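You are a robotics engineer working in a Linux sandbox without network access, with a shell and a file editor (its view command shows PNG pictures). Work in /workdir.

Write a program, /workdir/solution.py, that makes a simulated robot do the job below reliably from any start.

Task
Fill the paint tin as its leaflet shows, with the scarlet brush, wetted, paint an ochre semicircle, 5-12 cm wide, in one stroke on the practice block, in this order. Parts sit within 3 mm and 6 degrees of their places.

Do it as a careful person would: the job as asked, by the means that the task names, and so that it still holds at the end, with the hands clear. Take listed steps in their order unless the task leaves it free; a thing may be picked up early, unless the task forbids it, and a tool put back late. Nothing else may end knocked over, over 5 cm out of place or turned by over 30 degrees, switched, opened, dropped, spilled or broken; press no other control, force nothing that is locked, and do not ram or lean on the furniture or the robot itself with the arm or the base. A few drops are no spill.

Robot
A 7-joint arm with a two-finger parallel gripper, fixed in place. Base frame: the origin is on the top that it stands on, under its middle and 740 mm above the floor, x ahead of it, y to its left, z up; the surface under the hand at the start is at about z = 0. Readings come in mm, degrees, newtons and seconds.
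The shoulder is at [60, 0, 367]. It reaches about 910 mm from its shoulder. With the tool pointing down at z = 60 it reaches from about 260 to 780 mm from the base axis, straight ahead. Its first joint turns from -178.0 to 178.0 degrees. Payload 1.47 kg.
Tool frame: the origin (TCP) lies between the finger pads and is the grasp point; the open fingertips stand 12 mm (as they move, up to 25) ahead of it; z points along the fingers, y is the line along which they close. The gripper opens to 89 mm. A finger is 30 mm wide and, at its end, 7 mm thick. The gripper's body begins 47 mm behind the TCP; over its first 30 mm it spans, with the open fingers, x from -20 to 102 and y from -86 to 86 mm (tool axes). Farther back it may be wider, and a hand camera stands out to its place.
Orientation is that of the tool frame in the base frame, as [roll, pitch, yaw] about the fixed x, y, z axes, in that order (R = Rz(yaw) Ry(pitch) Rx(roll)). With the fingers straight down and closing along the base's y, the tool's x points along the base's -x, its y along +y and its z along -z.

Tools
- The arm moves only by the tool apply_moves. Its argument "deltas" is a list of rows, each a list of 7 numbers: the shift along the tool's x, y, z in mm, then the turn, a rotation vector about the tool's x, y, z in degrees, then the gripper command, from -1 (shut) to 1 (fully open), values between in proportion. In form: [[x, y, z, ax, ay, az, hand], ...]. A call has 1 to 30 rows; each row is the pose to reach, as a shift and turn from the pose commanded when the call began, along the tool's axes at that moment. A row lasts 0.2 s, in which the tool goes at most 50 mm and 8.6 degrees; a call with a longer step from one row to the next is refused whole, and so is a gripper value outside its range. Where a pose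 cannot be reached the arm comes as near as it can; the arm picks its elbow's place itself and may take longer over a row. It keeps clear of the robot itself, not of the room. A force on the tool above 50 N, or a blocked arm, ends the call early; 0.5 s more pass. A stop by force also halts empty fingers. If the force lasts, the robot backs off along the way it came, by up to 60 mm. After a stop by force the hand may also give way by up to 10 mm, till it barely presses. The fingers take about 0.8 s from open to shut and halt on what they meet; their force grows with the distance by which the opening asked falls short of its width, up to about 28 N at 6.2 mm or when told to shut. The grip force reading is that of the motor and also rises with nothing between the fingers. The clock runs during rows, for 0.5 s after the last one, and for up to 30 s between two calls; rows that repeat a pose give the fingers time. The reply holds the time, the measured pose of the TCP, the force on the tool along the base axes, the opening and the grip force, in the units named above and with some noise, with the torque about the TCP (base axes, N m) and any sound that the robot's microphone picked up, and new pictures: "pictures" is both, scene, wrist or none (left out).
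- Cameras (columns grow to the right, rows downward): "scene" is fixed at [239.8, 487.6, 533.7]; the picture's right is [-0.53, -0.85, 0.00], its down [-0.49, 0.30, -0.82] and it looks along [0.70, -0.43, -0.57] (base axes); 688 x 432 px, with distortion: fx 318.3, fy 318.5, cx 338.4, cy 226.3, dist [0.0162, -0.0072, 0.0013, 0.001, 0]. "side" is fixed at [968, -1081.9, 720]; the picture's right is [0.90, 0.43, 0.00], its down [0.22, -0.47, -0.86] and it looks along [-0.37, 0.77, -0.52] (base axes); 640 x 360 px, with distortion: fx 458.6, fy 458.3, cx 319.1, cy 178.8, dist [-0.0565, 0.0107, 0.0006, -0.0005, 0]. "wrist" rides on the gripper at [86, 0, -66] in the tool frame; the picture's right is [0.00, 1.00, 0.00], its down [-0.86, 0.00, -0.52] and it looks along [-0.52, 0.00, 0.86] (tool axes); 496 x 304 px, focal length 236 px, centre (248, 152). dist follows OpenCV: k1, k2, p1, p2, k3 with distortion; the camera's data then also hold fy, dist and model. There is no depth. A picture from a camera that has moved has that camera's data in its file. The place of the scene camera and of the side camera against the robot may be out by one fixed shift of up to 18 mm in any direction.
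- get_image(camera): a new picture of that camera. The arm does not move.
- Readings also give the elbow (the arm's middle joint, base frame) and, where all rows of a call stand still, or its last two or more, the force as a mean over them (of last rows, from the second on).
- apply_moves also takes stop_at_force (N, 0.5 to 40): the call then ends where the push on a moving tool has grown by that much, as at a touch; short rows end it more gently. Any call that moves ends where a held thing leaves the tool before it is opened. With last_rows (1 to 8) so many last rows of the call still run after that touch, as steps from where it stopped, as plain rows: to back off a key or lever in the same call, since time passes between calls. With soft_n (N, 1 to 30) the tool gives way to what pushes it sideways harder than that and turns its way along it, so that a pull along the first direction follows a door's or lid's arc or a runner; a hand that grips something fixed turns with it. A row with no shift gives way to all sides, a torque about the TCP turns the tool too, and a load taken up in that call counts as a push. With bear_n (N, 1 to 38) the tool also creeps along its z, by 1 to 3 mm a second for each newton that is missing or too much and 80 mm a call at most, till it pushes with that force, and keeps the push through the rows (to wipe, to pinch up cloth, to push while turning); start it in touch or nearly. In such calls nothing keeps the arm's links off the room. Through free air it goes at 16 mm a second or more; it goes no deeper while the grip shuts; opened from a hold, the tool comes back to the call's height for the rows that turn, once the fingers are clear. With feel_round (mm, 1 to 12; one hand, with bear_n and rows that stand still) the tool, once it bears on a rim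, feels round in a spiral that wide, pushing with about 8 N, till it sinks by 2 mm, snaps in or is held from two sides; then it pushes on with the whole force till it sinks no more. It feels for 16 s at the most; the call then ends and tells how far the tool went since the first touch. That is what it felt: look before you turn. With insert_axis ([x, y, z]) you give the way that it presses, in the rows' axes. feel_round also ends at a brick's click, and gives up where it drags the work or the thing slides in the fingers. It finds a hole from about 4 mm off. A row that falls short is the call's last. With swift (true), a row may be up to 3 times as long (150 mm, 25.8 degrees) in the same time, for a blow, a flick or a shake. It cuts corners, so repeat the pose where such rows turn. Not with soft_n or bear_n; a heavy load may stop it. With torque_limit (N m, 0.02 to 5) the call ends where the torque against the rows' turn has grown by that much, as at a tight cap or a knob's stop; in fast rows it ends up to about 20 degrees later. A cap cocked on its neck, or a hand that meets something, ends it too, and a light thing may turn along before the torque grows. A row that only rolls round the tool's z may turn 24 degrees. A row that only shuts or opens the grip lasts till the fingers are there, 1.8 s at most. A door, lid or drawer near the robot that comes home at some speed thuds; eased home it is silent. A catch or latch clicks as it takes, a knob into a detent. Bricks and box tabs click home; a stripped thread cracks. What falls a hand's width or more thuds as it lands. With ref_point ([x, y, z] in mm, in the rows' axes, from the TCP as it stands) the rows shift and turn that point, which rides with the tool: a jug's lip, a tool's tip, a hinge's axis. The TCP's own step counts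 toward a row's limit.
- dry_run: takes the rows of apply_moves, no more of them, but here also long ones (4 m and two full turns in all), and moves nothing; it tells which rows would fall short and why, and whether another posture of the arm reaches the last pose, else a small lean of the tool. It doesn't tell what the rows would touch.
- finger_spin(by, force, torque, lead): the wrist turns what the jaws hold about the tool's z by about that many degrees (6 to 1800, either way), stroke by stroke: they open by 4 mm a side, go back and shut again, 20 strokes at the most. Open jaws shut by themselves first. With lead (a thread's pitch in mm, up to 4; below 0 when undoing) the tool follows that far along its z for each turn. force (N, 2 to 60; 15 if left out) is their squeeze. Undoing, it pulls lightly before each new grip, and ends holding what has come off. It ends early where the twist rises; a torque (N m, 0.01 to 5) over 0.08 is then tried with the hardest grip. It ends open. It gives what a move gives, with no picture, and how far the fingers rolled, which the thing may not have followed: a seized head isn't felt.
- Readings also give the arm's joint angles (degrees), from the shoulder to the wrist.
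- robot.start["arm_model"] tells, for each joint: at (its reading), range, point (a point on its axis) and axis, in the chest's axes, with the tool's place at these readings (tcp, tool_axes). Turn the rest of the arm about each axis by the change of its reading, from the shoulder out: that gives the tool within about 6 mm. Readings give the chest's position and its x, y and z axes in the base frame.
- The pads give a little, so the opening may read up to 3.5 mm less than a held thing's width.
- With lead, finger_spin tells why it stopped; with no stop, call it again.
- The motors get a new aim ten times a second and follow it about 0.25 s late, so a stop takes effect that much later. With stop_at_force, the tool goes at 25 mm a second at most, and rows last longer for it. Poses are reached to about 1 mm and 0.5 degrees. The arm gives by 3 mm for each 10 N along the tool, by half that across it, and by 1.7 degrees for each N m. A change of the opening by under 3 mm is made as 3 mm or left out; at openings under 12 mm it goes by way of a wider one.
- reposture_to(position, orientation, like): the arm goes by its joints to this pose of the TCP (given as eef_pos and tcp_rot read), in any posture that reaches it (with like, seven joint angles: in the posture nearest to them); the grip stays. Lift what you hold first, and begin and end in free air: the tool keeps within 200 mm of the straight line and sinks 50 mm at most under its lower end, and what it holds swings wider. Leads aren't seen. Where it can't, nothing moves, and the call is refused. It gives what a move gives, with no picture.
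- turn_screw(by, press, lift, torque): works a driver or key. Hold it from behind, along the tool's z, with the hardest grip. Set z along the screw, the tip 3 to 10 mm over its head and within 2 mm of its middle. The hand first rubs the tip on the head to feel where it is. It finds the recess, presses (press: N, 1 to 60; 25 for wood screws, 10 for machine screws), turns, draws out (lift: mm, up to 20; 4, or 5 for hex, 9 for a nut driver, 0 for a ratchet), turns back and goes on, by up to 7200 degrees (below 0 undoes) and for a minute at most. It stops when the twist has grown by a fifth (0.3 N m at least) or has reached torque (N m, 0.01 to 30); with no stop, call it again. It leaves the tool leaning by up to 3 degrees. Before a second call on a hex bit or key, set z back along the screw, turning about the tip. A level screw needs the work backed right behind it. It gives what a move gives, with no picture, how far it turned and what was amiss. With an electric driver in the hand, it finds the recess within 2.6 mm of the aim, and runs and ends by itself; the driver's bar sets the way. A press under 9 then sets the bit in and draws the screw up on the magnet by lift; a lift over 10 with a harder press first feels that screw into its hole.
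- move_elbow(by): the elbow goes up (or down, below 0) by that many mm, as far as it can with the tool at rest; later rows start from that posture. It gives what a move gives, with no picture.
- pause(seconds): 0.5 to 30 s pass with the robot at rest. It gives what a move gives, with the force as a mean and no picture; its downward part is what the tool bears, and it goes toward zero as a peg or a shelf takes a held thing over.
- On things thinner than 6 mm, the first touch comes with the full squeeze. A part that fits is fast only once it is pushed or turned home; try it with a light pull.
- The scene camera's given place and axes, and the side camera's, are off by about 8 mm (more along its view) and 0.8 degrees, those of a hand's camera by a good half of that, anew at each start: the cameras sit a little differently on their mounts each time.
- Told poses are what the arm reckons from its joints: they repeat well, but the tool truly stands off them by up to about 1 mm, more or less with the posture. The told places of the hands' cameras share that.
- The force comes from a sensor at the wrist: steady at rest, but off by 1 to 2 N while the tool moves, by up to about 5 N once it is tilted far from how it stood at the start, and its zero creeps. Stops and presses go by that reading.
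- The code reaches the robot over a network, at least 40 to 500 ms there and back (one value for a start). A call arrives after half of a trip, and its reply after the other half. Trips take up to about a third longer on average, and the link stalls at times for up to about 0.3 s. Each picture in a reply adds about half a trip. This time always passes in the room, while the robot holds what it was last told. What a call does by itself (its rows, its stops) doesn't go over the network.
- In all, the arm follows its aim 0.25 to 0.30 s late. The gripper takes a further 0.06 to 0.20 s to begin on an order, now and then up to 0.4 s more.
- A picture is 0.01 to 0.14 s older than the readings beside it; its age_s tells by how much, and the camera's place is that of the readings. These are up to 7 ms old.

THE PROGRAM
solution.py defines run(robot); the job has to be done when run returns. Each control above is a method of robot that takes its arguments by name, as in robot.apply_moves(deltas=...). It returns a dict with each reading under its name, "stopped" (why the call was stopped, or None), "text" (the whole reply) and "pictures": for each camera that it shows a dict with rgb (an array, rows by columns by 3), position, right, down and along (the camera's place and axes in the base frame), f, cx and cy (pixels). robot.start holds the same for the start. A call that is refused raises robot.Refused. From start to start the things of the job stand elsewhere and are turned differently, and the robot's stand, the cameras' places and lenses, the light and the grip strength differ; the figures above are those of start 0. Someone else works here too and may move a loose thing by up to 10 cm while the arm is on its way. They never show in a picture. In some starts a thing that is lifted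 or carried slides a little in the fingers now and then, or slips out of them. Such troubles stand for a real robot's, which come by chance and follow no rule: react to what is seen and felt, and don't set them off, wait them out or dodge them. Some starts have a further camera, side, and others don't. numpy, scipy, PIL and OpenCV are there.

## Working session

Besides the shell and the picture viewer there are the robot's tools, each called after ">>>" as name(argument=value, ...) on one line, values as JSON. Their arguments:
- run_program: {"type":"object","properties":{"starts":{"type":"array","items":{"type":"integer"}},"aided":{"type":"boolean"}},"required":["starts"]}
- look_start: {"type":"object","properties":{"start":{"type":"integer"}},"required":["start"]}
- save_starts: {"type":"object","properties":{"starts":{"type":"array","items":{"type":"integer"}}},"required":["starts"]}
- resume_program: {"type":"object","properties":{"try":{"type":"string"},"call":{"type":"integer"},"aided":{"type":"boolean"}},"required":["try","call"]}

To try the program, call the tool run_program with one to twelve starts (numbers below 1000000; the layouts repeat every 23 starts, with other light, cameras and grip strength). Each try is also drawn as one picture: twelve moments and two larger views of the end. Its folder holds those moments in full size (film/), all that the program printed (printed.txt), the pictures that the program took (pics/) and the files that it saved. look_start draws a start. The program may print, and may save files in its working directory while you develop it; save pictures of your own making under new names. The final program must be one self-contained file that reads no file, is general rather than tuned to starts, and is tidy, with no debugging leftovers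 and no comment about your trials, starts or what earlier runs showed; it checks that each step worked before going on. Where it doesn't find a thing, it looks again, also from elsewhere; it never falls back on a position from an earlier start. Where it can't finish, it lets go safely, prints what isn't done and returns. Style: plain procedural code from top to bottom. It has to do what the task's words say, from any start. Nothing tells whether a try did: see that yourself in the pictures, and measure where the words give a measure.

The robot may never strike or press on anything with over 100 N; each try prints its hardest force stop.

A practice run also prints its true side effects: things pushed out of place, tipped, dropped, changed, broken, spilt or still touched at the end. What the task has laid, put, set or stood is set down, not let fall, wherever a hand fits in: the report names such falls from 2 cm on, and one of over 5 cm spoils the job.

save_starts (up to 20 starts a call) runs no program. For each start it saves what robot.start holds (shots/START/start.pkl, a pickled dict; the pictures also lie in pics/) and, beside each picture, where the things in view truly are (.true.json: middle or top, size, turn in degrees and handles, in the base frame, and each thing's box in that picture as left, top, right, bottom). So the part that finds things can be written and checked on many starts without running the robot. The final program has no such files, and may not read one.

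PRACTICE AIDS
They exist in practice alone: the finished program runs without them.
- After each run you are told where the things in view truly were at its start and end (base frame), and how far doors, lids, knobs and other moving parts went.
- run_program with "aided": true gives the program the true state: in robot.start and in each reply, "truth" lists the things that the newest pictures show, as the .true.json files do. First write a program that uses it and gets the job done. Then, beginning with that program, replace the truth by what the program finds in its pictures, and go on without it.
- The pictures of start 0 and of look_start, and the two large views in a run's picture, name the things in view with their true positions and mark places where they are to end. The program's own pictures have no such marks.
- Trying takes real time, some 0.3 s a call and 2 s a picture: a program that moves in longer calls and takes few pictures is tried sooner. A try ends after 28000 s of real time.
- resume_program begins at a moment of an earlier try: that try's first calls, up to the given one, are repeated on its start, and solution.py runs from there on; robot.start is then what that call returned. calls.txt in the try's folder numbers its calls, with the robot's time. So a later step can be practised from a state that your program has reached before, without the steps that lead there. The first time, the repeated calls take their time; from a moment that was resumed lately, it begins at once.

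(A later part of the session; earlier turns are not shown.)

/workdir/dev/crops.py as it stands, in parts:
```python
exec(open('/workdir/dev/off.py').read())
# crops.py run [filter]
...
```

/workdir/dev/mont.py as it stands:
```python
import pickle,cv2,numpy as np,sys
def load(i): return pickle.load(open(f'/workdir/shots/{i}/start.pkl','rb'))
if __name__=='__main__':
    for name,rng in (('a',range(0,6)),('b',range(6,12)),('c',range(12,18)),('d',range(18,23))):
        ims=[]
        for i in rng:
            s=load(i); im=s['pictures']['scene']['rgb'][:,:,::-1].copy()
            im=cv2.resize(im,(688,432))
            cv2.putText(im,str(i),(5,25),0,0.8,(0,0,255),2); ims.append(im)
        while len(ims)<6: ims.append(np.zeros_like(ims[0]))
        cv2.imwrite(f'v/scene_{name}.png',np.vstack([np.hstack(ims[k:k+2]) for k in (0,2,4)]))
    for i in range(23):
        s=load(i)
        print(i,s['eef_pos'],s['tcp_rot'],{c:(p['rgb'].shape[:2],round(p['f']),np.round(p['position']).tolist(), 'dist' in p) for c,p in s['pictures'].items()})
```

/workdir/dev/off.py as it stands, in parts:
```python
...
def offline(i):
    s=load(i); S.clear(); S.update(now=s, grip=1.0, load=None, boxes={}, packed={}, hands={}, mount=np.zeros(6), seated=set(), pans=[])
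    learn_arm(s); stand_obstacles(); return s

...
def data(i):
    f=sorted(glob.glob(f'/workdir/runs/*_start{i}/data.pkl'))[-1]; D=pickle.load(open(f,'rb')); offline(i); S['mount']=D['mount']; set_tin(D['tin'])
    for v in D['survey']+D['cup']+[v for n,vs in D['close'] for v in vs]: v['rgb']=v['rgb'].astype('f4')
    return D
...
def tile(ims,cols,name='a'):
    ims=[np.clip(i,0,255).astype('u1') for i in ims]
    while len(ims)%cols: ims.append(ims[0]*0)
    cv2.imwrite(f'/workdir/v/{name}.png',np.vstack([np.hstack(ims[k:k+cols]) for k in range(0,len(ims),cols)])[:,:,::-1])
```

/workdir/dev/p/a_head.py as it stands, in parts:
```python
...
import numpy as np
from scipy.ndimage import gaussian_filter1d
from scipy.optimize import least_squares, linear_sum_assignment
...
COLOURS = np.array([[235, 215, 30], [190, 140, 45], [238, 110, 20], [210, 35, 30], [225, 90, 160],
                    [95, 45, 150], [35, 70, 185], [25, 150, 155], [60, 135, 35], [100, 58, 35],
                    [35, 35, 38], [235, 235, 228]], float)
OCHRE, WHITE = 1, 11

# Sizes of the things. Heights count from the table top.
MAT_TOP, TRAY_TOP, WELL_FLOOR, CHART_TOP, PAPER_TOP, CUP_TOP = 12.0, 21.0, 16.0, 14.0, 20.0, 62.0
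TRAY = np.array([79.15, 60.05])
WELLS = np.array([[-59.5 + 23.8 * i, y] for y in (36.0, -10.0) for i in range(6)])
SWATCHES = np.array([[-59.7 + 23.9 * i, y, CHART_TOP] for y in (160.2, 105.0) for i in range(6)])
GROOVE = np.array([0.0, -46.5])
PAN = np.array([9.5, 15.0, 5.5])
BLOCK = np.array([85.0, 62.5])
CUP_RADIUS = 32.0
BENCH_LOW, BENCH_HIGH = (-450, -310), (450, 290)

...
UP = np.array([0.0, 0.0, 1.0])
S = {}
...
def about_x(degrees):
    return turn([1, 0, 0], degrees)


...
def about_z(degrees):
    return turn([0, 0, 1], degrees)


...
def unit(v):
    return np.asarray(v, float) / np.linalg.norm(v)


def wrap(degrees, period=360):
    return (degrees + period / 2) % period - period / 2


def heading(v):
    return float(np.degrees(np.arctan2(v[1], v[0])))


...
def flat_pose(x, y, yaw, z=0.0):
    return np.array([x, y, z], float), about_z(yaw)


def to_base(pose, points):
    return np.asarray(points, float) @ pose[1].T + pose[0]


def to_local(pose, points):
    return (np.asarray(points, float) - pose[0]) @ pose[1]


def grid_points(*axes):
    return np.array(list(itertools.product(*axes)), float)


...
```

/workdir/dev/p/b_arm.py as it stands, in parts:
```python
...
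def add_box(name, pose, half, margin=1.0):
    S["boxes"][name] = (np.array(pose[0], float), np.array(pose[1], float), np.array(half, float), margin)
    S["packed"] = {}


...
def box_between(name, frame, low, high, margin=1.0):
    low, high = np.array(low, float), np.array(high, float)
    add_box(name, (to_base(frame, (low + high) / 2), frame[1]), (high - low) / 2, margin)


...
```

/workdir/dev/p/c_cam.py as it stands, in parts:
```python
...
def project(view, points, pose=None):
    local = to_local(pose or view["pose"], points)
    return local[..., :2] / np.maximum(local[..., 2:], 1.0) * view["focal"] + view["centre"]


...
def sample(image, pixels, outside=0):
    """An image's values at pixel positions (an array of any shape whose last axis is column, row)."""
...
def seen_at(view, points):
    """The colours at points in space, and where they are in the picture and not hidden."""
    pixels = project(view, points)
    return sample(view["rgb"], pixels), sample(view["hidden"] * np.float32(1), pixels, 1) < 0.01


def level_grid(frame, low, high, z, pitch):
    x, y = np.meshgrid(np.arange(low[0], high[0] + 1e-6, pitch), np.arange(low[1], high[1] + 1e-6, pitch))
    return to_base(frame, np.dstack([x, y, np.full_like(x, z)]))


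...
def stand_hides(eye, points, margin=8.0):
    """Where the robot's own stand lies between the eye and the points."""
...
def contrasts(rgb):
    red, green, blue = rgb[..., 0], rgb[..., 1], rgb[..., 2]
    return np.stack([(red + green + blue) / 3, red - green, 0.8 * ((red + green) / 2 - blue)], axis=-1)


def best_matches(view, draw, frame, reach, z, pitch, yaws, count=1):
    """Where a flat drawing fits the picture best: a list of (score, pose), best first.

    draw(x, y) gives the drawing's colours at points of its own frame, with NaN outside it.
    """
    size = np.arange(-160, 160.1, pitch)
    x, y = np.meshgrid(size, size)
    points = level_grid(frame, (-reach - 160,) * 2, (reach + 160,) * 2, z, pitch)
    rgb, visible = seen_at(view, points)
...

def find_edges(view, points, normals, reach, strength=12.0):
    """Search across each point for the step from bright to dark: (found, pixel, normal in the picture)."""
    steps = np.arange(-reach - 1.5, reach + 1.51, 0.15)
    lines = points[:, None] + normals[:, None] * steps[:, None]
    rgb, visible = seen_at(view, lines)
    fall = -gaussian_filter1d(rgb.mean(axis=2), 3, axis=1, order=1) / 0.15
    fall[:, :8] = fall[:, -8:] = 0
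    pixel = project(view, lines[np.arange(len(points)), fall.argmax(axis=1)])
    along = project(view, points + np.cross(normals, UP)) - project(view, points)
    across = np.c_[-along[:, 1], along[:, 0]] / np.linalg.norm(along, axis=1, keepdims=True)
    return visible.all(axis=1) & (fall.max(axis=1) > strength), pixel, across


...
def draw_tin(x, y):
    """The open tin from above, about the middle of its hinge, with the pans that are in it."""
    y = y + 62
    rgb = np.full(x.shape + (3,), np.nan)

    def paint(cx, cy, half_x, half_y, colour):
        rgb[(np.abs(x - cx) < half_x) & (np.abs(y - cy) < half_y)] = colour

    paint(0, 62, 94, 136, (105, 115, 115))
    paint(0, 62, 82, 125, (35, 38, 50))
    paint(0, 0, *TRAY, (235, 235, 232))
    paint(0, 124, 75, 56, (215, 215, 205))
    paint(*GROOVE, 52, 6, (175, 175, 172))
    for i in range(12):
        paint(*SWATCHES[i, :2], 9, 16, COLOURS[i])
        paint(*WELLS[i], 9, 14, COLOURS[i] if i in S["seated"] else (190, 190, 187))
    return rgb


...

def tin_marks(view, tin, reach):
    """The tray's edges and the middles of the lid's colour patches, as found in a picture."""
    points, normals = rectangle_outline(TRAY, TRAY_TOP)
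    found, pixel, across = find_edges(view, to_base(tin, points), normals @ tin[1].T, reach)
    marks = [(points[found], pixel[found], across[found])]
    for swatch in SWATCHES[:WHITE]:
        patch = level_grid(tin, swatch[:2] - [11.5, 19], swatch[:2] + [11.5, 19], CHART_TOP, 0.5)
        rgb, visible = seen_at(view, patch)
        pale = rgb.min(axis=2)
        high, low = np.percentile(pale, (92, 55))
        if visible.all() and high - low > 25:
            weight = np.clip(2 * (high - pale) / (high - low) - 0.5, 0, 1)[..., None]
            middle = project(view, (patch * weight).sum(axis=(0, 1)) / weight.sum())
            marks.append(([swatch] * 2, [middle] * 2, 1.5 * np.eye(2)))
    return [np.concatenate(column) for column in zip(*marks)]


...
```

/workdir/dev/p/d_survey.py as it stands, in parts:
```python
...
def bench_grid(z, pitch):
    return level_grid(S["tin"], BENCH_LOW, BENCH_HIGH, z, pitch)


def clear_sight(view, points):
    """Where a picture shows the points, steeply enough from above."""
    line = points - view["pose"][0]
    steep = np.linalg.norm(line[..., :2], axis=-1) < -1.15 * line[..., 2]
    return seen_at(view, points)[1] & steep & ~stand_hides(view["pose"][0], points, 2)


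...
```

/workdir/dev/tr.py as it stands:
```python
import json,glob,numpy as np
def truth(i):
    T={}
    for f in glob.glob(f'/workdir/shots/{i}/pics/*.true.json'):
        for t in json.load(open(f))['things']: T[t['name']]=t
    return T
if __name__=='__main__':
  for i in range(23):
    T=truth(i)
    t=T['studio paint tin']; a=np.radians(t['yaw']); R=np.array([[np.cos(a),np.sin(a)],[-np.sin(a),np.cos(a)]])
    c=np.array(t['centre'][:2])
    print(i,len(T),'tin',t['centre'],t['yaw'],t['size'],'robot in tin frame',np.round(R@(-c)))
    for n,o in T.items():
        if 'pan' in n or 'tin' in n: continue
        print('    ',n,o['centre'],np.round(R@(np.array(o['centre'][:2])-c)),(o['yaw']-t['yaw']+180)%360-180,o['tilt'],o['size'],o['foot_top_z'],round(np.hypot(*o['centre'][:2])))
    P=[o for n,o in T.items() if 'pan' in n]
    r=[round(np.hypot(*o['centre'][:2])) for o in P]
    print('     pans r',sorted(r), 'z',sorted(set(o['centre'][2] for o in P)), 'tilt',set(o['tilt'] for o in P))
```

View /workdir/v/a.png

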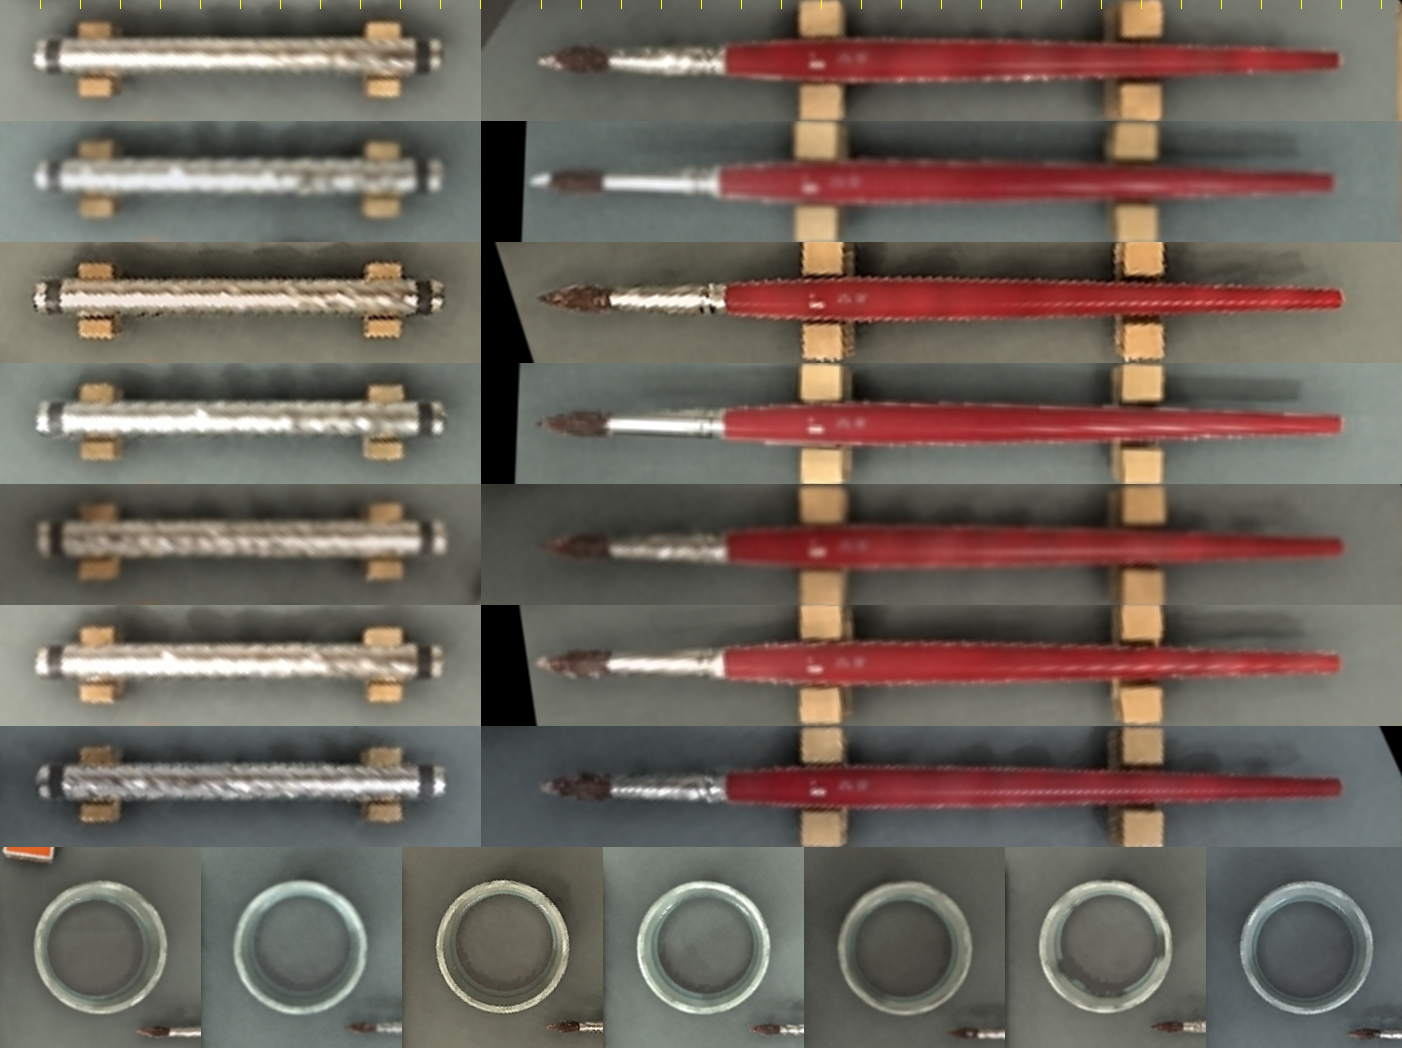

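```bash
cd /workdir
python3 - <<'EOF'
p='dev/p/c_cam.py'; s=open(p).read()
a=s.index("def best_matches"); b=s.index("def find_edges")
s=s[:a]+'''def from_above(views, points):
    """The colours at level points, each from the picture that shows it most steeply, and where any does."""
    rgb, nearest = np.zeros(points.shape, np.float32), np.full(points.shape[:-1], np.inf)
    for view in views:
        colour, visible = seen_at(view, points)
        aside = np.linalg.norm((points - view["pose"][0])[..., :2], axis=-1)
        better = visible & (aside < nearest) & ~stand_hides(view["pose"][0], points, 2)
        rgb[better], nearest[better] = colour[better], aside[better]
    return rgb, np.isfinite(nearest)


def best_matches(views, draw, radius, z, frame, reach, pitch, yaws, count=1):
    """Where a flat drawing fits the pictures best: a list of (score, pose), best first.

    draw(x, y) gives the drawing's colours at points of its own frame, with NaN outside it.
    """
    radius, reach = np.ceil(np.array([radius, reach]) / pitch) * pitch
    x, y = np.meshgrid(*[np.arange(-radius, radius + pitch / 2, pitch)] * 2)
    rgb, visible = from_above(views, level_grid(frame, (-reach - radius,) * 2, (reach + radius,) * 2, z, pitch))
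    if not visible.any():
        return [(0.0, frame)]
    rgb[~visible] = np.median(rgb[visible], axis=0)
    image = contrasts(rgb).astype(np.float32)
    scores = []
    for yaw in yaws:
        c, s = np.cos(np.radians(yaw)), np.sin(np.radians(yaw))
        drawing = contrasts(draw(c * x + s * y, c * y - s * x))
        inside = np.isfinite(drawing[..., 0]).astype(np.float32)
        drawing = np.nan_to_num(drawing - np.nanmean(drawing, axis=(0, 1))).astype(np.float32)
        sums = [cv2.matchTemplate(image[..., k], inside, cv2.TM_CCORR) for k in range(3)]
        spread = cv2.matchTemplate((image ** 2).sum(axis=2), inside, cv2.TM_CCORR)
        spread = np.maximum(spread - sum(v ** 2 for v in sums) / inside.sum(), 0) + 150 * inside.sum()
        scores.append(cv2.matchTemplate(image, drawing, cv2.TM_CCORR) / np.sqrt(spread * (drawing ** 2).sum()))
    scores, found = np.array(scores), []
    for _ in range(count):
        k, row, column = np.unravel_index(scores.argmax(), scores.shape)
        place = to_base(frame, [column * pitch - reach, row * pitch - reach, 0]) * [1, 1, 0]
        found.append((float(scores[k, row, column]), (place, frame[1] @ about_z(yaws[k]))))
        near = int(80 / pitch)
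        scores[:, max(0, row - near):row + near, max(0, column - near):column + near] = -1
    return found


def painted(x, layers):
    """A drawing made of (where, colour) layers, the last on top."""
    rgb = np.full(x.shape + (3,), np.nan)
    for where, colour in layers:
        rgb[where] = colour
    return rgb


def within(x, y, centre, half):
    return (np.abs(x - centre[0]) < half[0]) & (np.abs(y - centre[1]) < half[1])


'''+s[b:]
a=s.index("    y = y + 62\n"); b=s.index("def tin_marks")
s=s[:a]+'''    patches = [((0, 62), (94, 136), MAT_GREY), ((0, 62), (82, 125), (35, 38, 50)), ((0, 0), TRAY, (235, 235, 232)),
               ((0, 124), (75, 56), (215, 215, 205)), (GROOVE, (52, 6), (175, 175, 172))]
    for i in range(12):
        patches += [(SWATCHES[i], (9, 16), COLOURS[i]), (WELLS[i], (9, 14), COLOURS[i] if i in S["seated"] else 190)]
    return painted(x, [(within(x, y + 62, centre, half), colour) for centre, half, colour in patches])


def match_tin(view, frame, reach, pitch, yaws, count=1):
    found = best_matches([view], draw_tin, 160, 18, frame, reach, pitch, yaws, count)
    return [(score, (to_base(pose, [0, -62, 0]), pose[1])) for score, pose in found]


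'''+s[b:]
open(p,'w').write(s)
p='dev/p/a_head.py'; s=open(p).read()
s=s.replace("OCHRE, WHITE = 1, 11\n","OCHRE, WHITE = 1, 11\nMAT_GREY = (105, 113, 110)\n")
s=s.replace("CUP_RADIUS = 32.0\n","CUP_RADIUS, TUBE_LEVEL, BRUSH_LEVEL = 33.0, 24.0, 27.0\n")
open(p,'w').write(s)
EOF
cat >> dev/p/d_survey.py <<'EOF'
def draw_block(x, y):
    return painted(x, [(within(x, y, (0, 0), BLOCK + 14), MAT_GREY), (within(x, y, (0, 0), BLOCK), 235)])


def draw_cup(x, y):
    off = np.abs(np.hypot(x, y) - CUP_RADIUS + 1.7)
    return painted(x, [(off < 7, (90, 98, 95)), (off < 1.7, (165, 178, 170))])


def draw_tube(x, y):
    return painted(x, [(within(x, y, (0, 0), (58, 5)) | within(x, y, (0, 0), (28, 11)), (90, 98, 95)),
                       (within(x, y, (0, 0), (50.5, 4)), (200, 195, 190)),
                       (within(np.abs(x), y, (46.3, 0), (1.9, 4.5)), (55, 52, 52))])


def draw_brush(x, y):
    """The brush about its middle, with the tip towards -x."""
    body = np.abs(y) < np.interp(x, [-100, -90, -83, -54, -25, 0, 100], [0.3, 3.3, 2.5, 3.6, 5.1, 5, 2.2], 0, 0)
    return painted(x, [(within(x, y, (0, 0), (107, 7)), (95, 100, 97)), (body, (85, 65, 58)),
                       (body & (x > -83), (185, 183, 178)), (body & (x > -54), (160, 38, 48))])


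# For each thing: its drawing, the drawing's radius and height, after what turn it looks the same, the
# least score that counts as found, and the half size of the box that holds it.
THINGS = {"block": (draw_block, 128, PAPER_TOP, 180, 0.8, (*BLOCK, PAPER_TOP / 2)),
          "cup": (draw_cup, 40, CUP_TOP, 1, 0.35, (CUP_RADIUS, CUP_RADIUS, CUP_TOP / 2)),
          "tube": (draw_tube, 60, TUBE_LEVEL, 180, 0.45, (51, 5, 14.5)),
          "brush": (draw_brush, 108, BRUSH_LEVEL, 360, 0.55, (101, 5.5, 16.5))}


def set_thing(name, pose):
    S[name] = pose
    half = THINGS[name][5]
    add_box(name, (pose[0] * [1, 1, 0] + UP * half[2], pose[1]), half, 3 if name == "cup" else 0.5)


def refine_thing(name, views, pose, z=None):
    draw, radius, level, period = THINGS[name][:4]
    for reach, pitch, step in ((9, 1.0, 1.0), (2, 0.4, 0.3)):
        yaws = step * np.arange(-3, 4) if period > 1 else [0]
        score, pose = best_matches(views, draw, radius, z or level, pose, reach, pitch, yaws)[0]
    return score, pose


def locate_thing(name, views, frame, reach):
    """A thing's pose within reach of a frame's origin, or None."""
    draw, radius, level, period, needed = THINGS[name][:5]
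    found = best_matches(views, draw, radius, level, frame, reach, 2.0, np.arange(0, period, 4), 3)
    found = [refine_thing(name, views, pose) for _, pose in found if not on_tin(pose[0])]
    score, pose = max(found, key=lambda match: match[0], default=(0, None))
    return pose if score > needed else None


def on_tin(points, margin=0.0):
    x, y, _ = np.moveaxis(to_local(S["tin"], points), -1, 0)
    return within(x, y, (0, 63), (82 + margin, 126 + margin))


def is_wood(rgb):
    warmth = (rgb[..., 0] - rgb[..., 2]) / (rgb.sum(axis=-1) + 30)
    return warmth - S["cast"] > np.interp(rgb[..., 0], [235, 253], [0.055, 0.02])


def find_mat(views):
    """Measure the mat that the tin lies on, and the leaflet that leans behind it."""
    points = bench_grid(MAT_TOP, 1.5)
    rgb, known = from_above(views, points)
    beside = np.median(rgb[known & on_tin(points, 25) & ~on_tin(points, 8)], axis=0)
    S["cast"] = (beside[0] - beside[2]) / (beside.sum() + 30)
    plain = (known & ~is_wood(rgb) | on_tin(points)).astype(np.uint8)
    plain = cv2.morphologyEx(plain, cv2.MORPH_CLOSE, np.ones((3, 3), np.uint8))
    plain = cv2.morphologyEx(plain, cv2.MORPH_OPEN, np.ones((31, 31), np.uint8))
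    labels = cv2.connectedComponents(plain)[1]
    spots = to_local(S["tin"], points[labels == np.median(labels[on_tin(points)])])[:, :2]
    centre, _, yaw = cv2.minAreaRect(spots.astype(np.float32))
    yaw = wrap(yaw, 90)
    spots = (spots - centre) @ about_z(yaw)[:2, :2]
    S["mat"] = to_base(S["tin"], [*centre, 0]) * [1, 1, 0], S["tin"][1] @ about_z(yaw)
    S["mat half"] = half = np.abs(spots).max(axis=0)
    box_between("mat", S["mat"], [*-half, 0], [*half, MAT_TOP], 0.5)

    points = level_grid(S["mat"], (-half[0], half[1] + 8), (half[0], half[1] + 90), 0, 1.5)
    rgb, known = from_above(views, points)
    paper = cv2.morphologyEx((known & ~is_wood(rgb)).astype(np.uint8), cv2.MORPH_OPEN, np.ones((5, 61), np.uint8))
    rows = np.nonzero(paper.sum(axis=1) > 120)[0]
    if len(rows):
        foot = to_local(S["mat"], points[rows[0]])
        run = foot[paper[rows[0]:rows[0] + 8].any(axis=0), 0]
        leaflet_box(S["mat"], run.min() - 8, run.max() + 8, foot[0, 1])


def leaflet_box(frame, left, right, foot):
    box_between("leaflet", (to_base(frame, [0, foot, 0]), frame[1] @ about_x(-LEAFLET_LEAN)),
                [left, 0, 0], [right, 120, 330], 2)


def room_obstacles():
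    """Keep off the leaflet, the wall and its shelf behind the lid, and above the things not yet located."""
    leaflet_box(S["tin"], -280, 280, 255)
    box_between("wall", S["tin"], [-2000, 490, 0], [2000, 600, 2000], 10)
    box_between("shelf", S["tin"], [-2000, 165, 670], [2000, 600, 900], 5)
    box_between("unknown", S["tin"], [*BENCH_LOW, 0], [*BENCH_HIGH, CUP_TOP + 5])


def on_mat(point, margin=0.0):
    return bool(np.all(np.abs(to_local(S["mat"], point)[:2]) < S["mat half"] + margin))


def loose_spots(views):
    """Places where something of a pan's size stands out from the bench, the clearest first."""
    points = bench_grid(14, 1.5)
    taken = on_tin(points, 3)
    for name in list(THINGS) + ["leaflet"]:
        if name in S["boxes"]:
            centre, axes, half, _ = S["boxes"][name]
            taken |= np.all(np.abs(to_local((centre, axes), points)) < half + [3, 7 if half[1] < 10 else 3, 20], axis=2)
    total, weights = np.zeros(taken.shape), np.full(taken.shape, 1e-6)
    for view in views:
        rgb = seen_at(view, points)[0]
        clear = clear_sight(view, points) & ~taken
        if clear.any():
            nearest = distance_transform_edt(~clear, return_distances=False, return_indices=True)
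            rgb = rgb[nearest[0], nearest[1]]
            change = contrasts(rgb - cv2.medianBlur(rgb.astype(np.uint8), 37))
            change[..., 0] *= np.where(change[..., 0] > 0, 1.0, 0.5)
            weight = clear * np.exp(-(np.linalg.norm((points - view["pose"][0])[..., :2], axis=2) / 130) ** 2)
            total += weight * np.minimum(np.linalg.norm(change, axis=2), 70)
            weights += weight
    strength = cv2.GaussianBlur(total / weights, (0, 0), 4.5)
    peaks = (strength == cv2.dilate(strength, np.ones((25, 25), np.uint8))) & (strength > 14)
    return list(points[peaks][np.argsort(-strength[peaks])]), np.sort(strength[peaks])[::-1]


EOF
sed -i 's/from scipy.ndimage import gaussian_filter1d/from scipy.ndimage import distance_transform_edt, gaussian_filter1d/; s/^BENCH_LOW, BENCH_HIGH = (-450, -310), (450, 290)/BENCH_LOW, BENCH_HIGH, LEAFLET_LEAN = (-450, -310), (450, 290), 25.0/' dev/p/a_head.py
cat > dev/t6.py <<'EOF'
exec(open('dev/off.py').read())
for i in map(int,sys.argv[1:]):
    D=data(i); vs=D['survey']; tin=S['tin']; T=truth(i); room_obstacles(); t=time.time()
    find_mat(vs); c,a,h,_=S['boxes']['leaflet']
    print(i,'mat',to_local(tin,S['mat'][0])[:2],S['mat half'],round(heading(S['mat'][1][:,0]@tin[1]),2),'leaflet',to_local(tin,c+a@[-h[0],-h[1],-h[2]])[:2],round(2*h[0]),round(time.time()-t,1))
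    for n in THINGS:
        t=time.time(); p=locate_thing(n,vs,flat_pose(*tin[0][:2],heading(tin[1][:,0])),450)
        if p is None: print('   ',n,None); continue
        set_thing(n,p); print('   ',n,to_local(tin,p[0])[:2],round(heading(p[1][:,0]@tin[1]),1),round(refine_thing(n,vs,p)[0],2),round(time.time()-t,1),end=';')
    t=time.time(); spots,st=loose_spots(vs); P=np.array([o['centre'] for n,o in T.items() if 'pan' in n])
    d=np.linalg.norm(np.array(spots)[:,None,:2]-P[None,:,:2],axis=2)
    print('\n    found err',d.min(0).round(),'str',st[d.argmin(0)].round().min(),'false',[(to_local(tin,s)[:2].round().tolist(),round(k)) for s,k,e in zip(spots,st,d.min(1)) if e>12],round(time.time()-t,1))
EOF
python3 dev/t6.py 2 4 6 14 16 18 20 22
```

```text
2 mat [ 0.95 74.52] [400.37 161.35] 0.64 leaflet [-280.  255.] 560 0.8
    block [206.39  -6.59] 1.0 0.89 9.9;    cup [150.  142.6] -0.0 0.73 1.0;    tube [-202.4  148. ] -0.3 0.74 3.5;    brush [274.8  93.4] 0.3 0.78 10.3;
    found err [3. 8. 1. 5. 8. 2. 4. 9. 4. 2. 8. 2.] str 41.0 false [([396.0, -74.0], 33), ([-393.0, 227.0], 32), ([392.0, 233.0], 31), ([-338.0, 238.0], 28), ([-170.0, 237.0], 23), ([-208.0, 236.0], 22), ([285.0, 244.0], 21), ([403.0, 24.0], 20), ([312.0, -87.0], 19), ([138.0, 184.0], 19), ([351.0, -86.0], 18), ([408.0, -34.0], 17), ([100.0, 121.0], 16), ([245.0, 76.0], 15)] 1.0
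4 mat [-0.  75.5] [399. 159.] 0.0 leaflet [-140.   269.5] 331 1.2
    block [205. -10.] 0.0 0.92 11.8;    cup [150. 140.] 0.0 0.78 1.7;    tube [-200.  151.] 0.3 0.73 4.2;    brush [276.2  89.6] 0.3 0.78 13.6;
    found err [5. 4. 1. 1. 4. 3. 1. 2. 4. 5. 8. 3.] str 40.0 false [([-168.0, 269.0], 51), ([-228.0, 269.0], 43), ([-393.0, 233.0], 27), ([68.0, 242.0], 25), ([188.0, 243.0], 25), ([394.0, 231.0], 25), ([-63.0, 242.0], 24), ([-93.0, 242.0], 24), ([409.0, -8.0], 23), ([-354.0, 239.0], 22), ([171.0, 268.0], 22), ([405.0, 153.0], 21), ([405.0, 179.0], 21), ([405.0, 70.0], 19), ([102.0, -4.0], 19), ([405.0, 44.0], 19), ([333.0, 239.0], 19), ([270.0, 239.0], 18), ([361.0, 239.0], 18), ([248.0, 71.0], 15), ([100.0, 125.0], 14), ([326.0, 74.0], 14)] 1.7
6 mat [ 0.   74.75] [399.   159.75] 0.0 leaflet [-212.   278.5] 433 1.0
    block [204.6 -10. ] 0.0 0.94 10.9;    cup [149.4 139. ] 0.0 0.73 1.2;    tube [-197.   150.4] 0.0 0.72 3.9;    brush [275.4  89.4] 0.0 0.79 11.8;
    found err [0. 3. 2. 2. 0. 4. 1. 1. 2. 2. 5. 1.] str 29.0 false [([213.0, 274.0], 38), ([-189.0, 243.0], 31), ([150.0, 182.0], 30), ([-394.0, -81.0], 29), ([211.0, -82.0], 29), ([142.0, 270.0], 27), ([-393.0, 231.0], 27), ([91.0, 242.0], 25), ([267.0, 239.0], 25), ([-64.0, 242.0], 24), ([-6.0, 242.0], 24), ([194.0, 242.0], 24), ([-318.0, 240.0], 23), ([394.0, 232.0], 23), ([104.0, 156.0], 22), ([304.0, 239.0], 22), ([318.0, -94.0], 21), ([-189.0, 276.0], 19), ([396.0, -92.0], 18), ([324.0, 107.0], 17), ([243.0, 105.0], 17), ([403.0, 34.0], 17), ([450.0, -139.0], 16), ([404.0, 192.0], 16), ([404.0, -10.0], 16), ([-405.0, -30.0], 15)] 1.3
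14 mat [ 0.  75.5] [399. 159.] -0.0 leaflet [-280.  255.] 560 1.1
    block [205.   -9.6] -0.0 0.91 10.5;    cup [150. 140.] -0.0 0.66 1.3;    tube [-200.4  151.4] 0.3 0.66 3.7;    brush [276.4  90. ] 0.3 0.77 12.0;
    found err [2. 7. 6. 3. 2. 2. 5. 2. 3. 1. 2. 2.] str 41.0 false [([-393.0, 233.0], 26), ([394.0, 233.0], 24), ([-360.0, 239.0], 20), ([359.0, 240.0], 20), ([409.0, -55.0], 18), ([-98.0, -91.0], 18), ([144.0, 180.0], 17), ([272.0, 239.0], 17), ([410.0, -20.0], 17), ([-232.0, 239.0], 17), ([182.0, 240.0], 17)] 1.3
16 mat [-0.   74.75] [399.   159.75] 0.0 leaflet [-176.   269.5] 427 1.1
    block [205.   -9.6] 0.0 0.9 11.6;    cup [150.  139.6] 0.0 0.78 1.7;    tube [-199.6  150.6] 0.3 0.67 4.1;    brush [276.4  89.6] 0.3 0.74 12.2;
    found err [2. 2. 1. 1. 2. 2. 2. 2. 4. 3. 2. 0.] str 42.0 false [([236.0, 268.0], 28), ([-159.0, 268.0], 27), ([395.0, 232.0], 27), ([87.0, 244.0], 26), ([-394.0, -81.0], 26), ([56.0, 244.0], 26), ([-393.0, 233.0], 26), ([-18.0, 242.0], 26), ([227.0, 242.0], 26), ([-240.0, 241.0], 24), ([-147.0, 242.0], 24), ([-301.0, 239.0], 23), ([168.0, 241.0], 23), ([356.0, 239.0], 22), ([404.0, -35.0], 20), ([147.0, 182.0], 19), ([-362.0, -89.0], 18), ([149.0, -82.0], 17), ([117.0, -88.0], 15), ([404.0, 191.0], 15), ([324.0, 107.0], 15), ([101.0, -22.0], 15), ([405.0, 26.0], 15), ([404.0, 56.0], 15), ([100.0, 5.0], 15), ([105.0, 156.0], 15), ([246.0, 106.0], 14)] 1.3
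18 mat [-0.   76.25] [399.   159.75] 0.0 leaflet [-254.  271.] 433 0.9
    block [205.4 -10. ] 0.0 0.94 10.3;    cup [150.4 139.6] 0.0 0.73 1.4;    tube [-198.6  151. ] 0.0 0.77 3.7;    brush [275.61  88.59] 0.7 0.75 11.5;
    found err [1. 1. 4. 2. 2. 2. 1. 2. 4. 4. 6. 5.] str 25.0 false [([-240.0, 268.0], 33), ([393.0, 232.0], 27), ([-143.0, 245.0], 26), ([-66.0, 245.0], 25), ([394.0, -82.0], 25), ([-394.0, 232.0], 23), ([159.0, 269.0], 23), ([-2.0, 244.0], 22), ([174.0, 244.0], 22), ([244.0, 69.0], 21), ([126.0, 244.0], 20), ([355.0, -89.0], 20), ([327.0, 71.0], 20), ([270.0, 239.0], 19), ([103.0, 3.0], 18), ([360.0, 239.0], 18), ([-405.0, 152.0], 17), ([147.0, 96.0], 16), ([-421.0, 5.0], 16), ([119.0, -90.0], 16), ([405.0, -18.0], 14)] 1.2
20 mat [ 0.  75.5] [399. 159.] 0.0 leaflet [-48.5 280. ] 248 1.3
    block [205. -10.] 0.0 0.95 13.4;    cup [149.6 140. ] 0.0 0.71 1.8;    tube [-200.2  150. ] 0.3 0.65 4.6;    brush [276.8  90. ] 0.3 0.78 14.2;
    found err [1. 1. 0. 2. 2. 2. 2. 2. 3. 1. 2. 4.] str 46.0 false [([-209.0, 290.0], 50), ([-152.0, 284.0], 44), ([198.0, 276.0], 41), ([153.0, 274.0], 36), ([-165.0, 244.0], 33), ([162.0, 184.0], 32), ([-393.0, 230.0], 31), ([-102.0, 245.0], 30), ([-61.0, 245.0], 30), ([393.0, 233.0], 29), ([26.0, 243.0], 26), ([167.0, 242.0], 25), ([114.0, 242.0], 23), ([-293.0, 239.0], 23), ([320.0, 240.0], 22), ([213.0, 242.0], 22), ([404.0, -4.0], 20), ([346.0, -94.0], 20), ([101.0, 5.0], 20), ([275.0, -82.0], 17), ([184.0, -88.0], 16), ([247.0, 105.0], 16), ([-102.0, -92.0], 15), ([-405.0, 151.0], 15), ([-403.0, 174.0], 15), ([404.0, 192.0], 14), ([324.0, 107.0], 14)] 1.7
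22 mat [-0.  75.5] [399. 159.] 0.0 leaflet [-200.  292.] 428 1.1
    block [205.  -10.4] 0.0 0.95 11.4;    cup [150.  139.4] 0.0 0.79 1.5;    tube [-198.6  151. ] 0.0 0.75 4.2;    brush [277.4  89. ] 0.3 0.72 12.6;
    found err [4. 4. 0. 1. 3. 2. 2. 1. 1. 2. 2. 1.] str 33.0 false [([-182.0, 290.0], 35), ([206.0, 290.0], 34), ([393.0, 232.0], 28), ([357.0, -91.0], 27), ([393.0, -82.0], 27), ([-394.0, 230.0], 25), ([-411.0, 20.0], 25), ([344.0, 239.0], 24), ([128.0, 290.0], 23), ([-102.0, 290.0], 22), ([42.0, 290.0], 22), ([214.0, -86.0], 22), ([-356.0, 239.0], 20), ([246.0, 70.0], 19), ([327.0, 72.0], 19), ([63.0, 241.0], 19), ([-55.0, 290.0], 19), ([102.0, -18.0], 18), ([154.0, 239.0], 18), ([-404.0, 112.0], 17), ([-403.0, 133.0], 17), ([-186.0, 240.0], 16), ([422.0, 24.0], 16), ([403.0, -44.0], 16), ([404.0, 192.0], 15), ([-264.0, 239.0], 15)] 1.4
```

```bash
cd /workdir && cat > dev/p/e_pan.py <<'EOF'
# ---------------------------------------------------------------- seeing pans

def pan_edges():
    """Short pieces of the edges that show on a pan: (middle, inward step, face normal, kind).

    A pan's frame has x across, y along and z out of the paint. The kinds are 0 for a face's outline,
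    1 for the lettering on the long sides, and 2 for the paint and the stripe of its colour.
    """
    x, y, z = np.eye(3)
    patches = [(side * z * PAN[2], side * z, x * PAN[0], y * PAN[1], 0, 1.0) for side in (1, -1)]
    patches.append((z * PAN[2], z, x * PAINT[0], y * PAINT[1], 2, -1.0))
    for side in (1, -1):
        patches += [(side * y * PAN[1], side * y, x * PAN[0], z * PAN[2], 0, 1.0),
                    (side * x * PAN[0], side * x, y * PAN[1], z * PAN[2], 0, 1.0),
                    (side * x * PAN[0] + z * LETTERING, side * x, y * 9, z * 1.2, 1, -0.35),
                    (side * x * PAN[0] + z * STRIPE, side * x, y * 12.5, z * 1.2, 2, -0.7)]
    pieces = []
    for centre, normal, first, second, kind, weight in patches:
        for across, along in ((first, second), (second, first)):
            count = int(round(np.linalg.norm(along) / 2.8))
            for side, k in itertools.product((1, -1), range(count)):
                step = np.cross(normal, unit(across)) * side * 2 * np.linalg.norm(along) / count
                pieces.append((centre + side * across + along * ((2 * k + 1) / count - 1), step, normal, kind, weight))
    return [np.array(column, np.float32) for column in zip(*pieces)]


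def slopes(view, blur):
    """How the picture's whiteness changes from pixel to pixel; nothing changes where it is hidden."""
    if blur not in view.setdefault("slopes", {}):
        white = cv2.GaussianBlur(np.sqrt(view["rgb"].min(axis=2) + 10), (0, 0), blur)
        rise = np.dstack(np.gradient(white)[::-1]) * (1 - view["hidden"][..., None]) * (0.9 + 0.9 * blur)
        view["slopes"][blur] = rise.astype(np.float32)
    return view["slopes"][blur]


def pan_scores(views, centres, turns, blur):
    """For many poses, how well the outline, the lettering and the coloured parts show in the pictures."""
    middle, step, normal, kind, weight = S["edges"]
    scores = np.zeros((len(centres), 3), np.float32)
    lit = np.where(kind == 0, np.clip(turns[:, 2].astype(np.float32) @ normal.T, 0.1, 1), 1) * weight
    for view in views:
        axes = (view["pose"][1].T @ turns).astype(np.float32)
        x, y, z = np.moveaxis(axes @ middle.T + to_local(view["pose"], centres).astype(np.float32)[..., None], 1, 0)
        dx, dy, dz = np.moveaxis(axes @ step.T, 1, 0)
        nx, ny, nz = np.moveaxis(axes @ normal.T, 1, 0)
        u, v = x / z, y / z
        du, dv = dx - u * dz, dy - v * dz
        length = np.hypot(du, dv) + 1e-6
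        facing = np.clip(-3.5 * (nx * u + ny * v + nz) - 0.3, 0, 1)
        rise = sample(slopes(view, blur), np.stack([u, v], axis=-1) * view["focal"] + view["centre"])
        inward = (rise[..., 0] * dv - rise[..., 1] * du) / length
        evidence = (lit * np.tanh(inward / 1.5) - 0.25 * np.abs(lit)) * facing * length
        scores += evidence @ (kind[:, None] == np.arange(3)).astype(np.float32)
    return scores / len(views)


def resting_centres(places, turns):
    """Pan centres for places (x, y, height of the lowest corner)."""
    return places + UP * (np.abs(turns[:, 2]) @ PAN)[:, None]


def search_pan(views, places, turns, play, rounds):
    """Improve many guesses by chance steps, keeping fewer each round: the best (score, pose, parts).

    play is the size of the first steps in x, y and height, and in turn about the base's x, y and z.
    """
    scale = float(np.mean([view["focal"][0] / np.linalg.norm(view["pose"][0] - places[0]) for view in views]))
    families = len(places)
    for kept, children, share in rounds:
        blur = round(max(0.6, 1.3 * scale * share), 1)
        parts = np.concatenate([pan_scores(views, resting_centres(places[k:k + 2000], turns[k:k + 2000]),
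                                           turns[k:k + 2000], blur) for k in range(0, len(places), 2000)])
        scores = (parts[:, 0] + parts[:, 1] + np.maximum(parts[:, 2], 0)).reshape(families, -1)
        best = np.argsort(-scores.max(axis=1))[:kept]
        best = best * scores.shape[1] + scores[best].argmax(axis=1)
        result = float(scores.max()), (resting_centres(places[best], turns[best])[0], turns[best[0]]), parts[best[0]]
        steps = S["chance"].normal(size=(len(best), children, 6)) * play * share
        steps[:, 0] = 0
        places = (places[best, None] + steps[..., :3]).reshape(-1, 3)
        turns = Rotation.from_rotvec(steps[..., 3:].reshape(-1, 3), degrees=True).as_matrix() @ np.repeat(
            turns[best], children, axis=0)
        families = len(best)
    return result


def flat_pan(views, place, reach, levels):
    """The best fit of a pan that lies flat with its paint up."""
    spread = np.arange(-reach, reach + 0.1, 1.6)
    guesses = grid_points(spread, spread, levels, np.arange(0, 180, 10))
    turns = Rotation.from_euler("z", guesses[:, 3:], degrees=True).as_matrix()
    return search_pan(views, guesses[:, :3] + place * [1, 1, 0], turns, np.array([1, 1, 0, 0, 0, 5]),
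                      [(30, 20, 1), (10, 30, 0.5), (4, 40, 0.25), (2, 40, 0.12), (1, 1, 0.1)])


def any_pan(views, place, reach, levels):
    """The best fit of a pan that lies or leans in any way."""
    chance, count = S["chance"], 14000
    roll = chance.choice([0, 90, 180], count, p=[0.6, 0.25, 0.15])
    pitch = 90 * (chance.random(count) < 0.04)
    lean = chance.uniform(12, 48, count) * (chance.random(count) < np.where(roll == 0, 0.9, 0.4))
    towards, yaw = chance.uniform(0, 360, (2, count))
    turns = (Rotation.from_euler("ZXZ", np.c_[towards, lean, yaw], degrees=True)
             * Rotation.from_euler("XY", np.c_[pitch, roll], degrees=True)).as_matrix()
    places = np.c_[place[:2] + chance.normal(size=(count, 2)) * reach / 2, chance.choice(levels, count)]
    return search_pan(views, places, turns, np.array([1.1, 1.1, 0.8, 6, 6, 5]),
                      [(250, 14, 1), (120, 16, 0.9), (50, 24, 0.7), (20, 40, 0.5), (10, 60, 0.35), (5, 80, 0.25),
                       (2, 120, 0.15), (1, 150, 0.1), (1, 1, 0.1)])


def tilt_of(pose):
    return float(np.degrees(np.arccos(np.clip(pose[1][2, 2], -1, 1))))


def paint_colour(views, pose):
    """The paint's colour in the pictures that show it, or None."""
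    spots = to_base(pose, grid_points(np.linspace(-5, 5, 4), np.linspace(-10, 10, 6), (PAN[2],)))
    colours = [np.median(rgb, axis=0) for view in views for rgb, visible in [seen_at(view, spots)]
               if visible.all() and unit(view["pose"][0] - pose[0]) @ pose[1][:, 2] > 0.35]
    return min(colours, key=min, default=None)


EOF
python3 - <<'EOF'
p='/workdir/dev/p/a_head.py'; s=open(p).read()
s=s.replace("PAN = np.array([9.5, 15.0, 5.5])\n","PAN, PAINT, LETTERING, STRIPE = np.array([9.5, 15.0, 5.5]), (8.2, 13.7), 2.0, -2.2\n")
open(p,'w').write(s)
p='/workdir/dev/off.py'; s=open(p).read()
s=s.replace("pans=[])","pans=[], chance=np.random.default_rng(0), edges=pan_edges())")
open(p,'w').write(s)
EOF
cat > dev/t7.py <<'EOF'
exec(open('dev/off.py').read())
def overlay(v,pose,c):
    px=project(v,c); z=4; im=cv2.resize(cv2.getRectSubPix(v['rgb'],(56,56),tuple(map(float,px))),None,fx=z,fy=z,interpolation=cv2.INTER_CUBIC); im=np.clip(im,0,255).astype('u1')
    m,st,n,k,w=S['edges']; vis=((v['pose'][0]-to_base(pose,m))*(n@pose[1].T)).sum(1)>0
    for p,kk in zip(project(v,to_base(pose,m[vis])),k[vis]): cv2.circle(im,tuple(np.round((p-px+28)*z-.5).astype(int)),1,[(255,0,0),(0,0,255),(0,255,0)][int(kk)],-1)
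    return im
if __name__=='__main__':
  ims=[]
  for i in map(int,sys.argv[1:]):
    D=data(i)
    for n,vs in D['close']:
        if 'pan' not in n or len(vs)<3: continue
        t=vs[-1]['truth'][n]; c=np.array(t['centre']); vs=vs[1:]; t0=time.time()
        g=c+S['chance'].normal(size=3)*2.5
        f=flat_pan(vs[:1],g,9,[0,12]); t1=time.time()
        sc,pose,parts=any_pan(vs,g,7,[0,0,12])
        print(i,n[:9],'tilt',t['tilt'],'| flat %.0f'%f[0],f[2].round(),'| any %.0f'%sc,parts.round(),'err',(pose[0]-c).round(1),'tilt %.0f'%tilt_of(pose),'low %.1f'%(pose[0][2]-np.abs(pose[1][2])@PAN),'t %.1f %.1f'%(t1-t0,time.time()-t1))
        ims+=[overlay(v,pose,c) for v in vs]+[np.zeros((224,224,3))]*(3-len(vs))
  tile(ims[:54],9)
EOF
python3 dev/t7.py 2 20 16 22
```

```text
2 yellow oc tilt 0 | flat 135 [71.  0. 64.] | any 126 [66.  0. 59.] err [-1.7  0.6 -0.1] tilt 3 low 11.8 t 0.1 0.4
2 orange wh tilt 28 | flat 29 [ 29.   0. -27.] | any 77 [30. -0. 47.] err [-2.   0.8 -1.4] tilt 25 low -0.8 t 0.1 0.4
2 violet wh tilt 29 | flat 82 [44.  0. 38.] | any 94 [45. -0. 50.] err [-0.9  1.2 -1.1] tilt 27 low -1.0 t 0.1 0.5
2 burnt umb tilt 90 | flat 20 [ 20.   0. -41.] | any 84 [47.  4. 33.] err [-1.9  0.3 -0.9] tilt 91 low -0.7 t 0.1 0.5
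2 lamp blac tilt 28 | flat 47 [43.  0.  4.] | any 83 [29.  1. 53.] err [-2.   0.5 -0.8] tilt 27 low -0.7 t 0.1 0.5
2 chinese w tilt 0 | flat 67 [ 63.   4. -51.] | any 64 [ 63.   1. -34.] err [-1.9  0.4 -1. ] tilt 2 low 11.0 t 0.1 0.5
20 yellow oc tilt 30 | flat 17 [ 20.  -2. -20.] | any 76 [30. -0. 46.] err [-0.3  0.2  0.4] tilt 29 low 0.3 t 0.1 0.5
20 sap green tilt 44 | flat 8 [  8.   0. -28.] | any 77 [23.  1. 54.] err [-0.4 -0.2  0.1] tilt 43 low -0.4 t 0.1 0.5
20 burnt umb tilt 90 | flat 20 [ 21.  -1. -22.] | any 89 [50.  5. 34.] err [-0.2  0.3 -0.3] tilt 91 low -0.0 t 0.1 0.4
20 lamp blac tilt 90 | flat 19 [ 19.   0. -32.] | any 92 [49.  6. 37.] err [-0.9 -0.8 -0.5] tilt 91 low -0.2 t 0.1 0.4
20 chinese w tilt 34 | flat 22 [ 18.   4. -42.] | any 29 [ 29.   0. -41.] err [-1.5  0.7 -3.8] tilt 10 low 0.7 t 0.1 0.5
16 yellow oc tilt 180 | flat 66 [ 66.   0. -70.] | any 60 [ 60.  -0. -66.] err [-0.1  1.  -0.7] tilt 1 low -0.6 t 0.1 0.5
16 chinese w tilt 0 | flat 60 [ 59.   0. -26.] | any 62 [ 60.   1. -34.] err [-0.2  0.8 -0.5] tilt 1 low 11.8 t 0.1 0.4
22 rose whol tilt 90 | flat 19 [ 18.   1. -28.] | any 81 [44.  3. 34.] err [ 0.9  0.5 -1. ] tilt 92 low -0.7 t 0.1 0.5
22 lamp blac tilt 90 | flat 22 [ 22.  -0. -34.] | any 86 [55.  7. 24.] err [ 0.1  0.4 -0.7] tilt 90 low -0.4 t 0.1 0.4
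22 chinese w tilt 0 | flat 67 [ 61.   5. -42.] | any 65 [ 62.   2. -35.] err [ 0.9  0.2 -0.8] tilt 0 low 11.6 t 0.1 0.5
```

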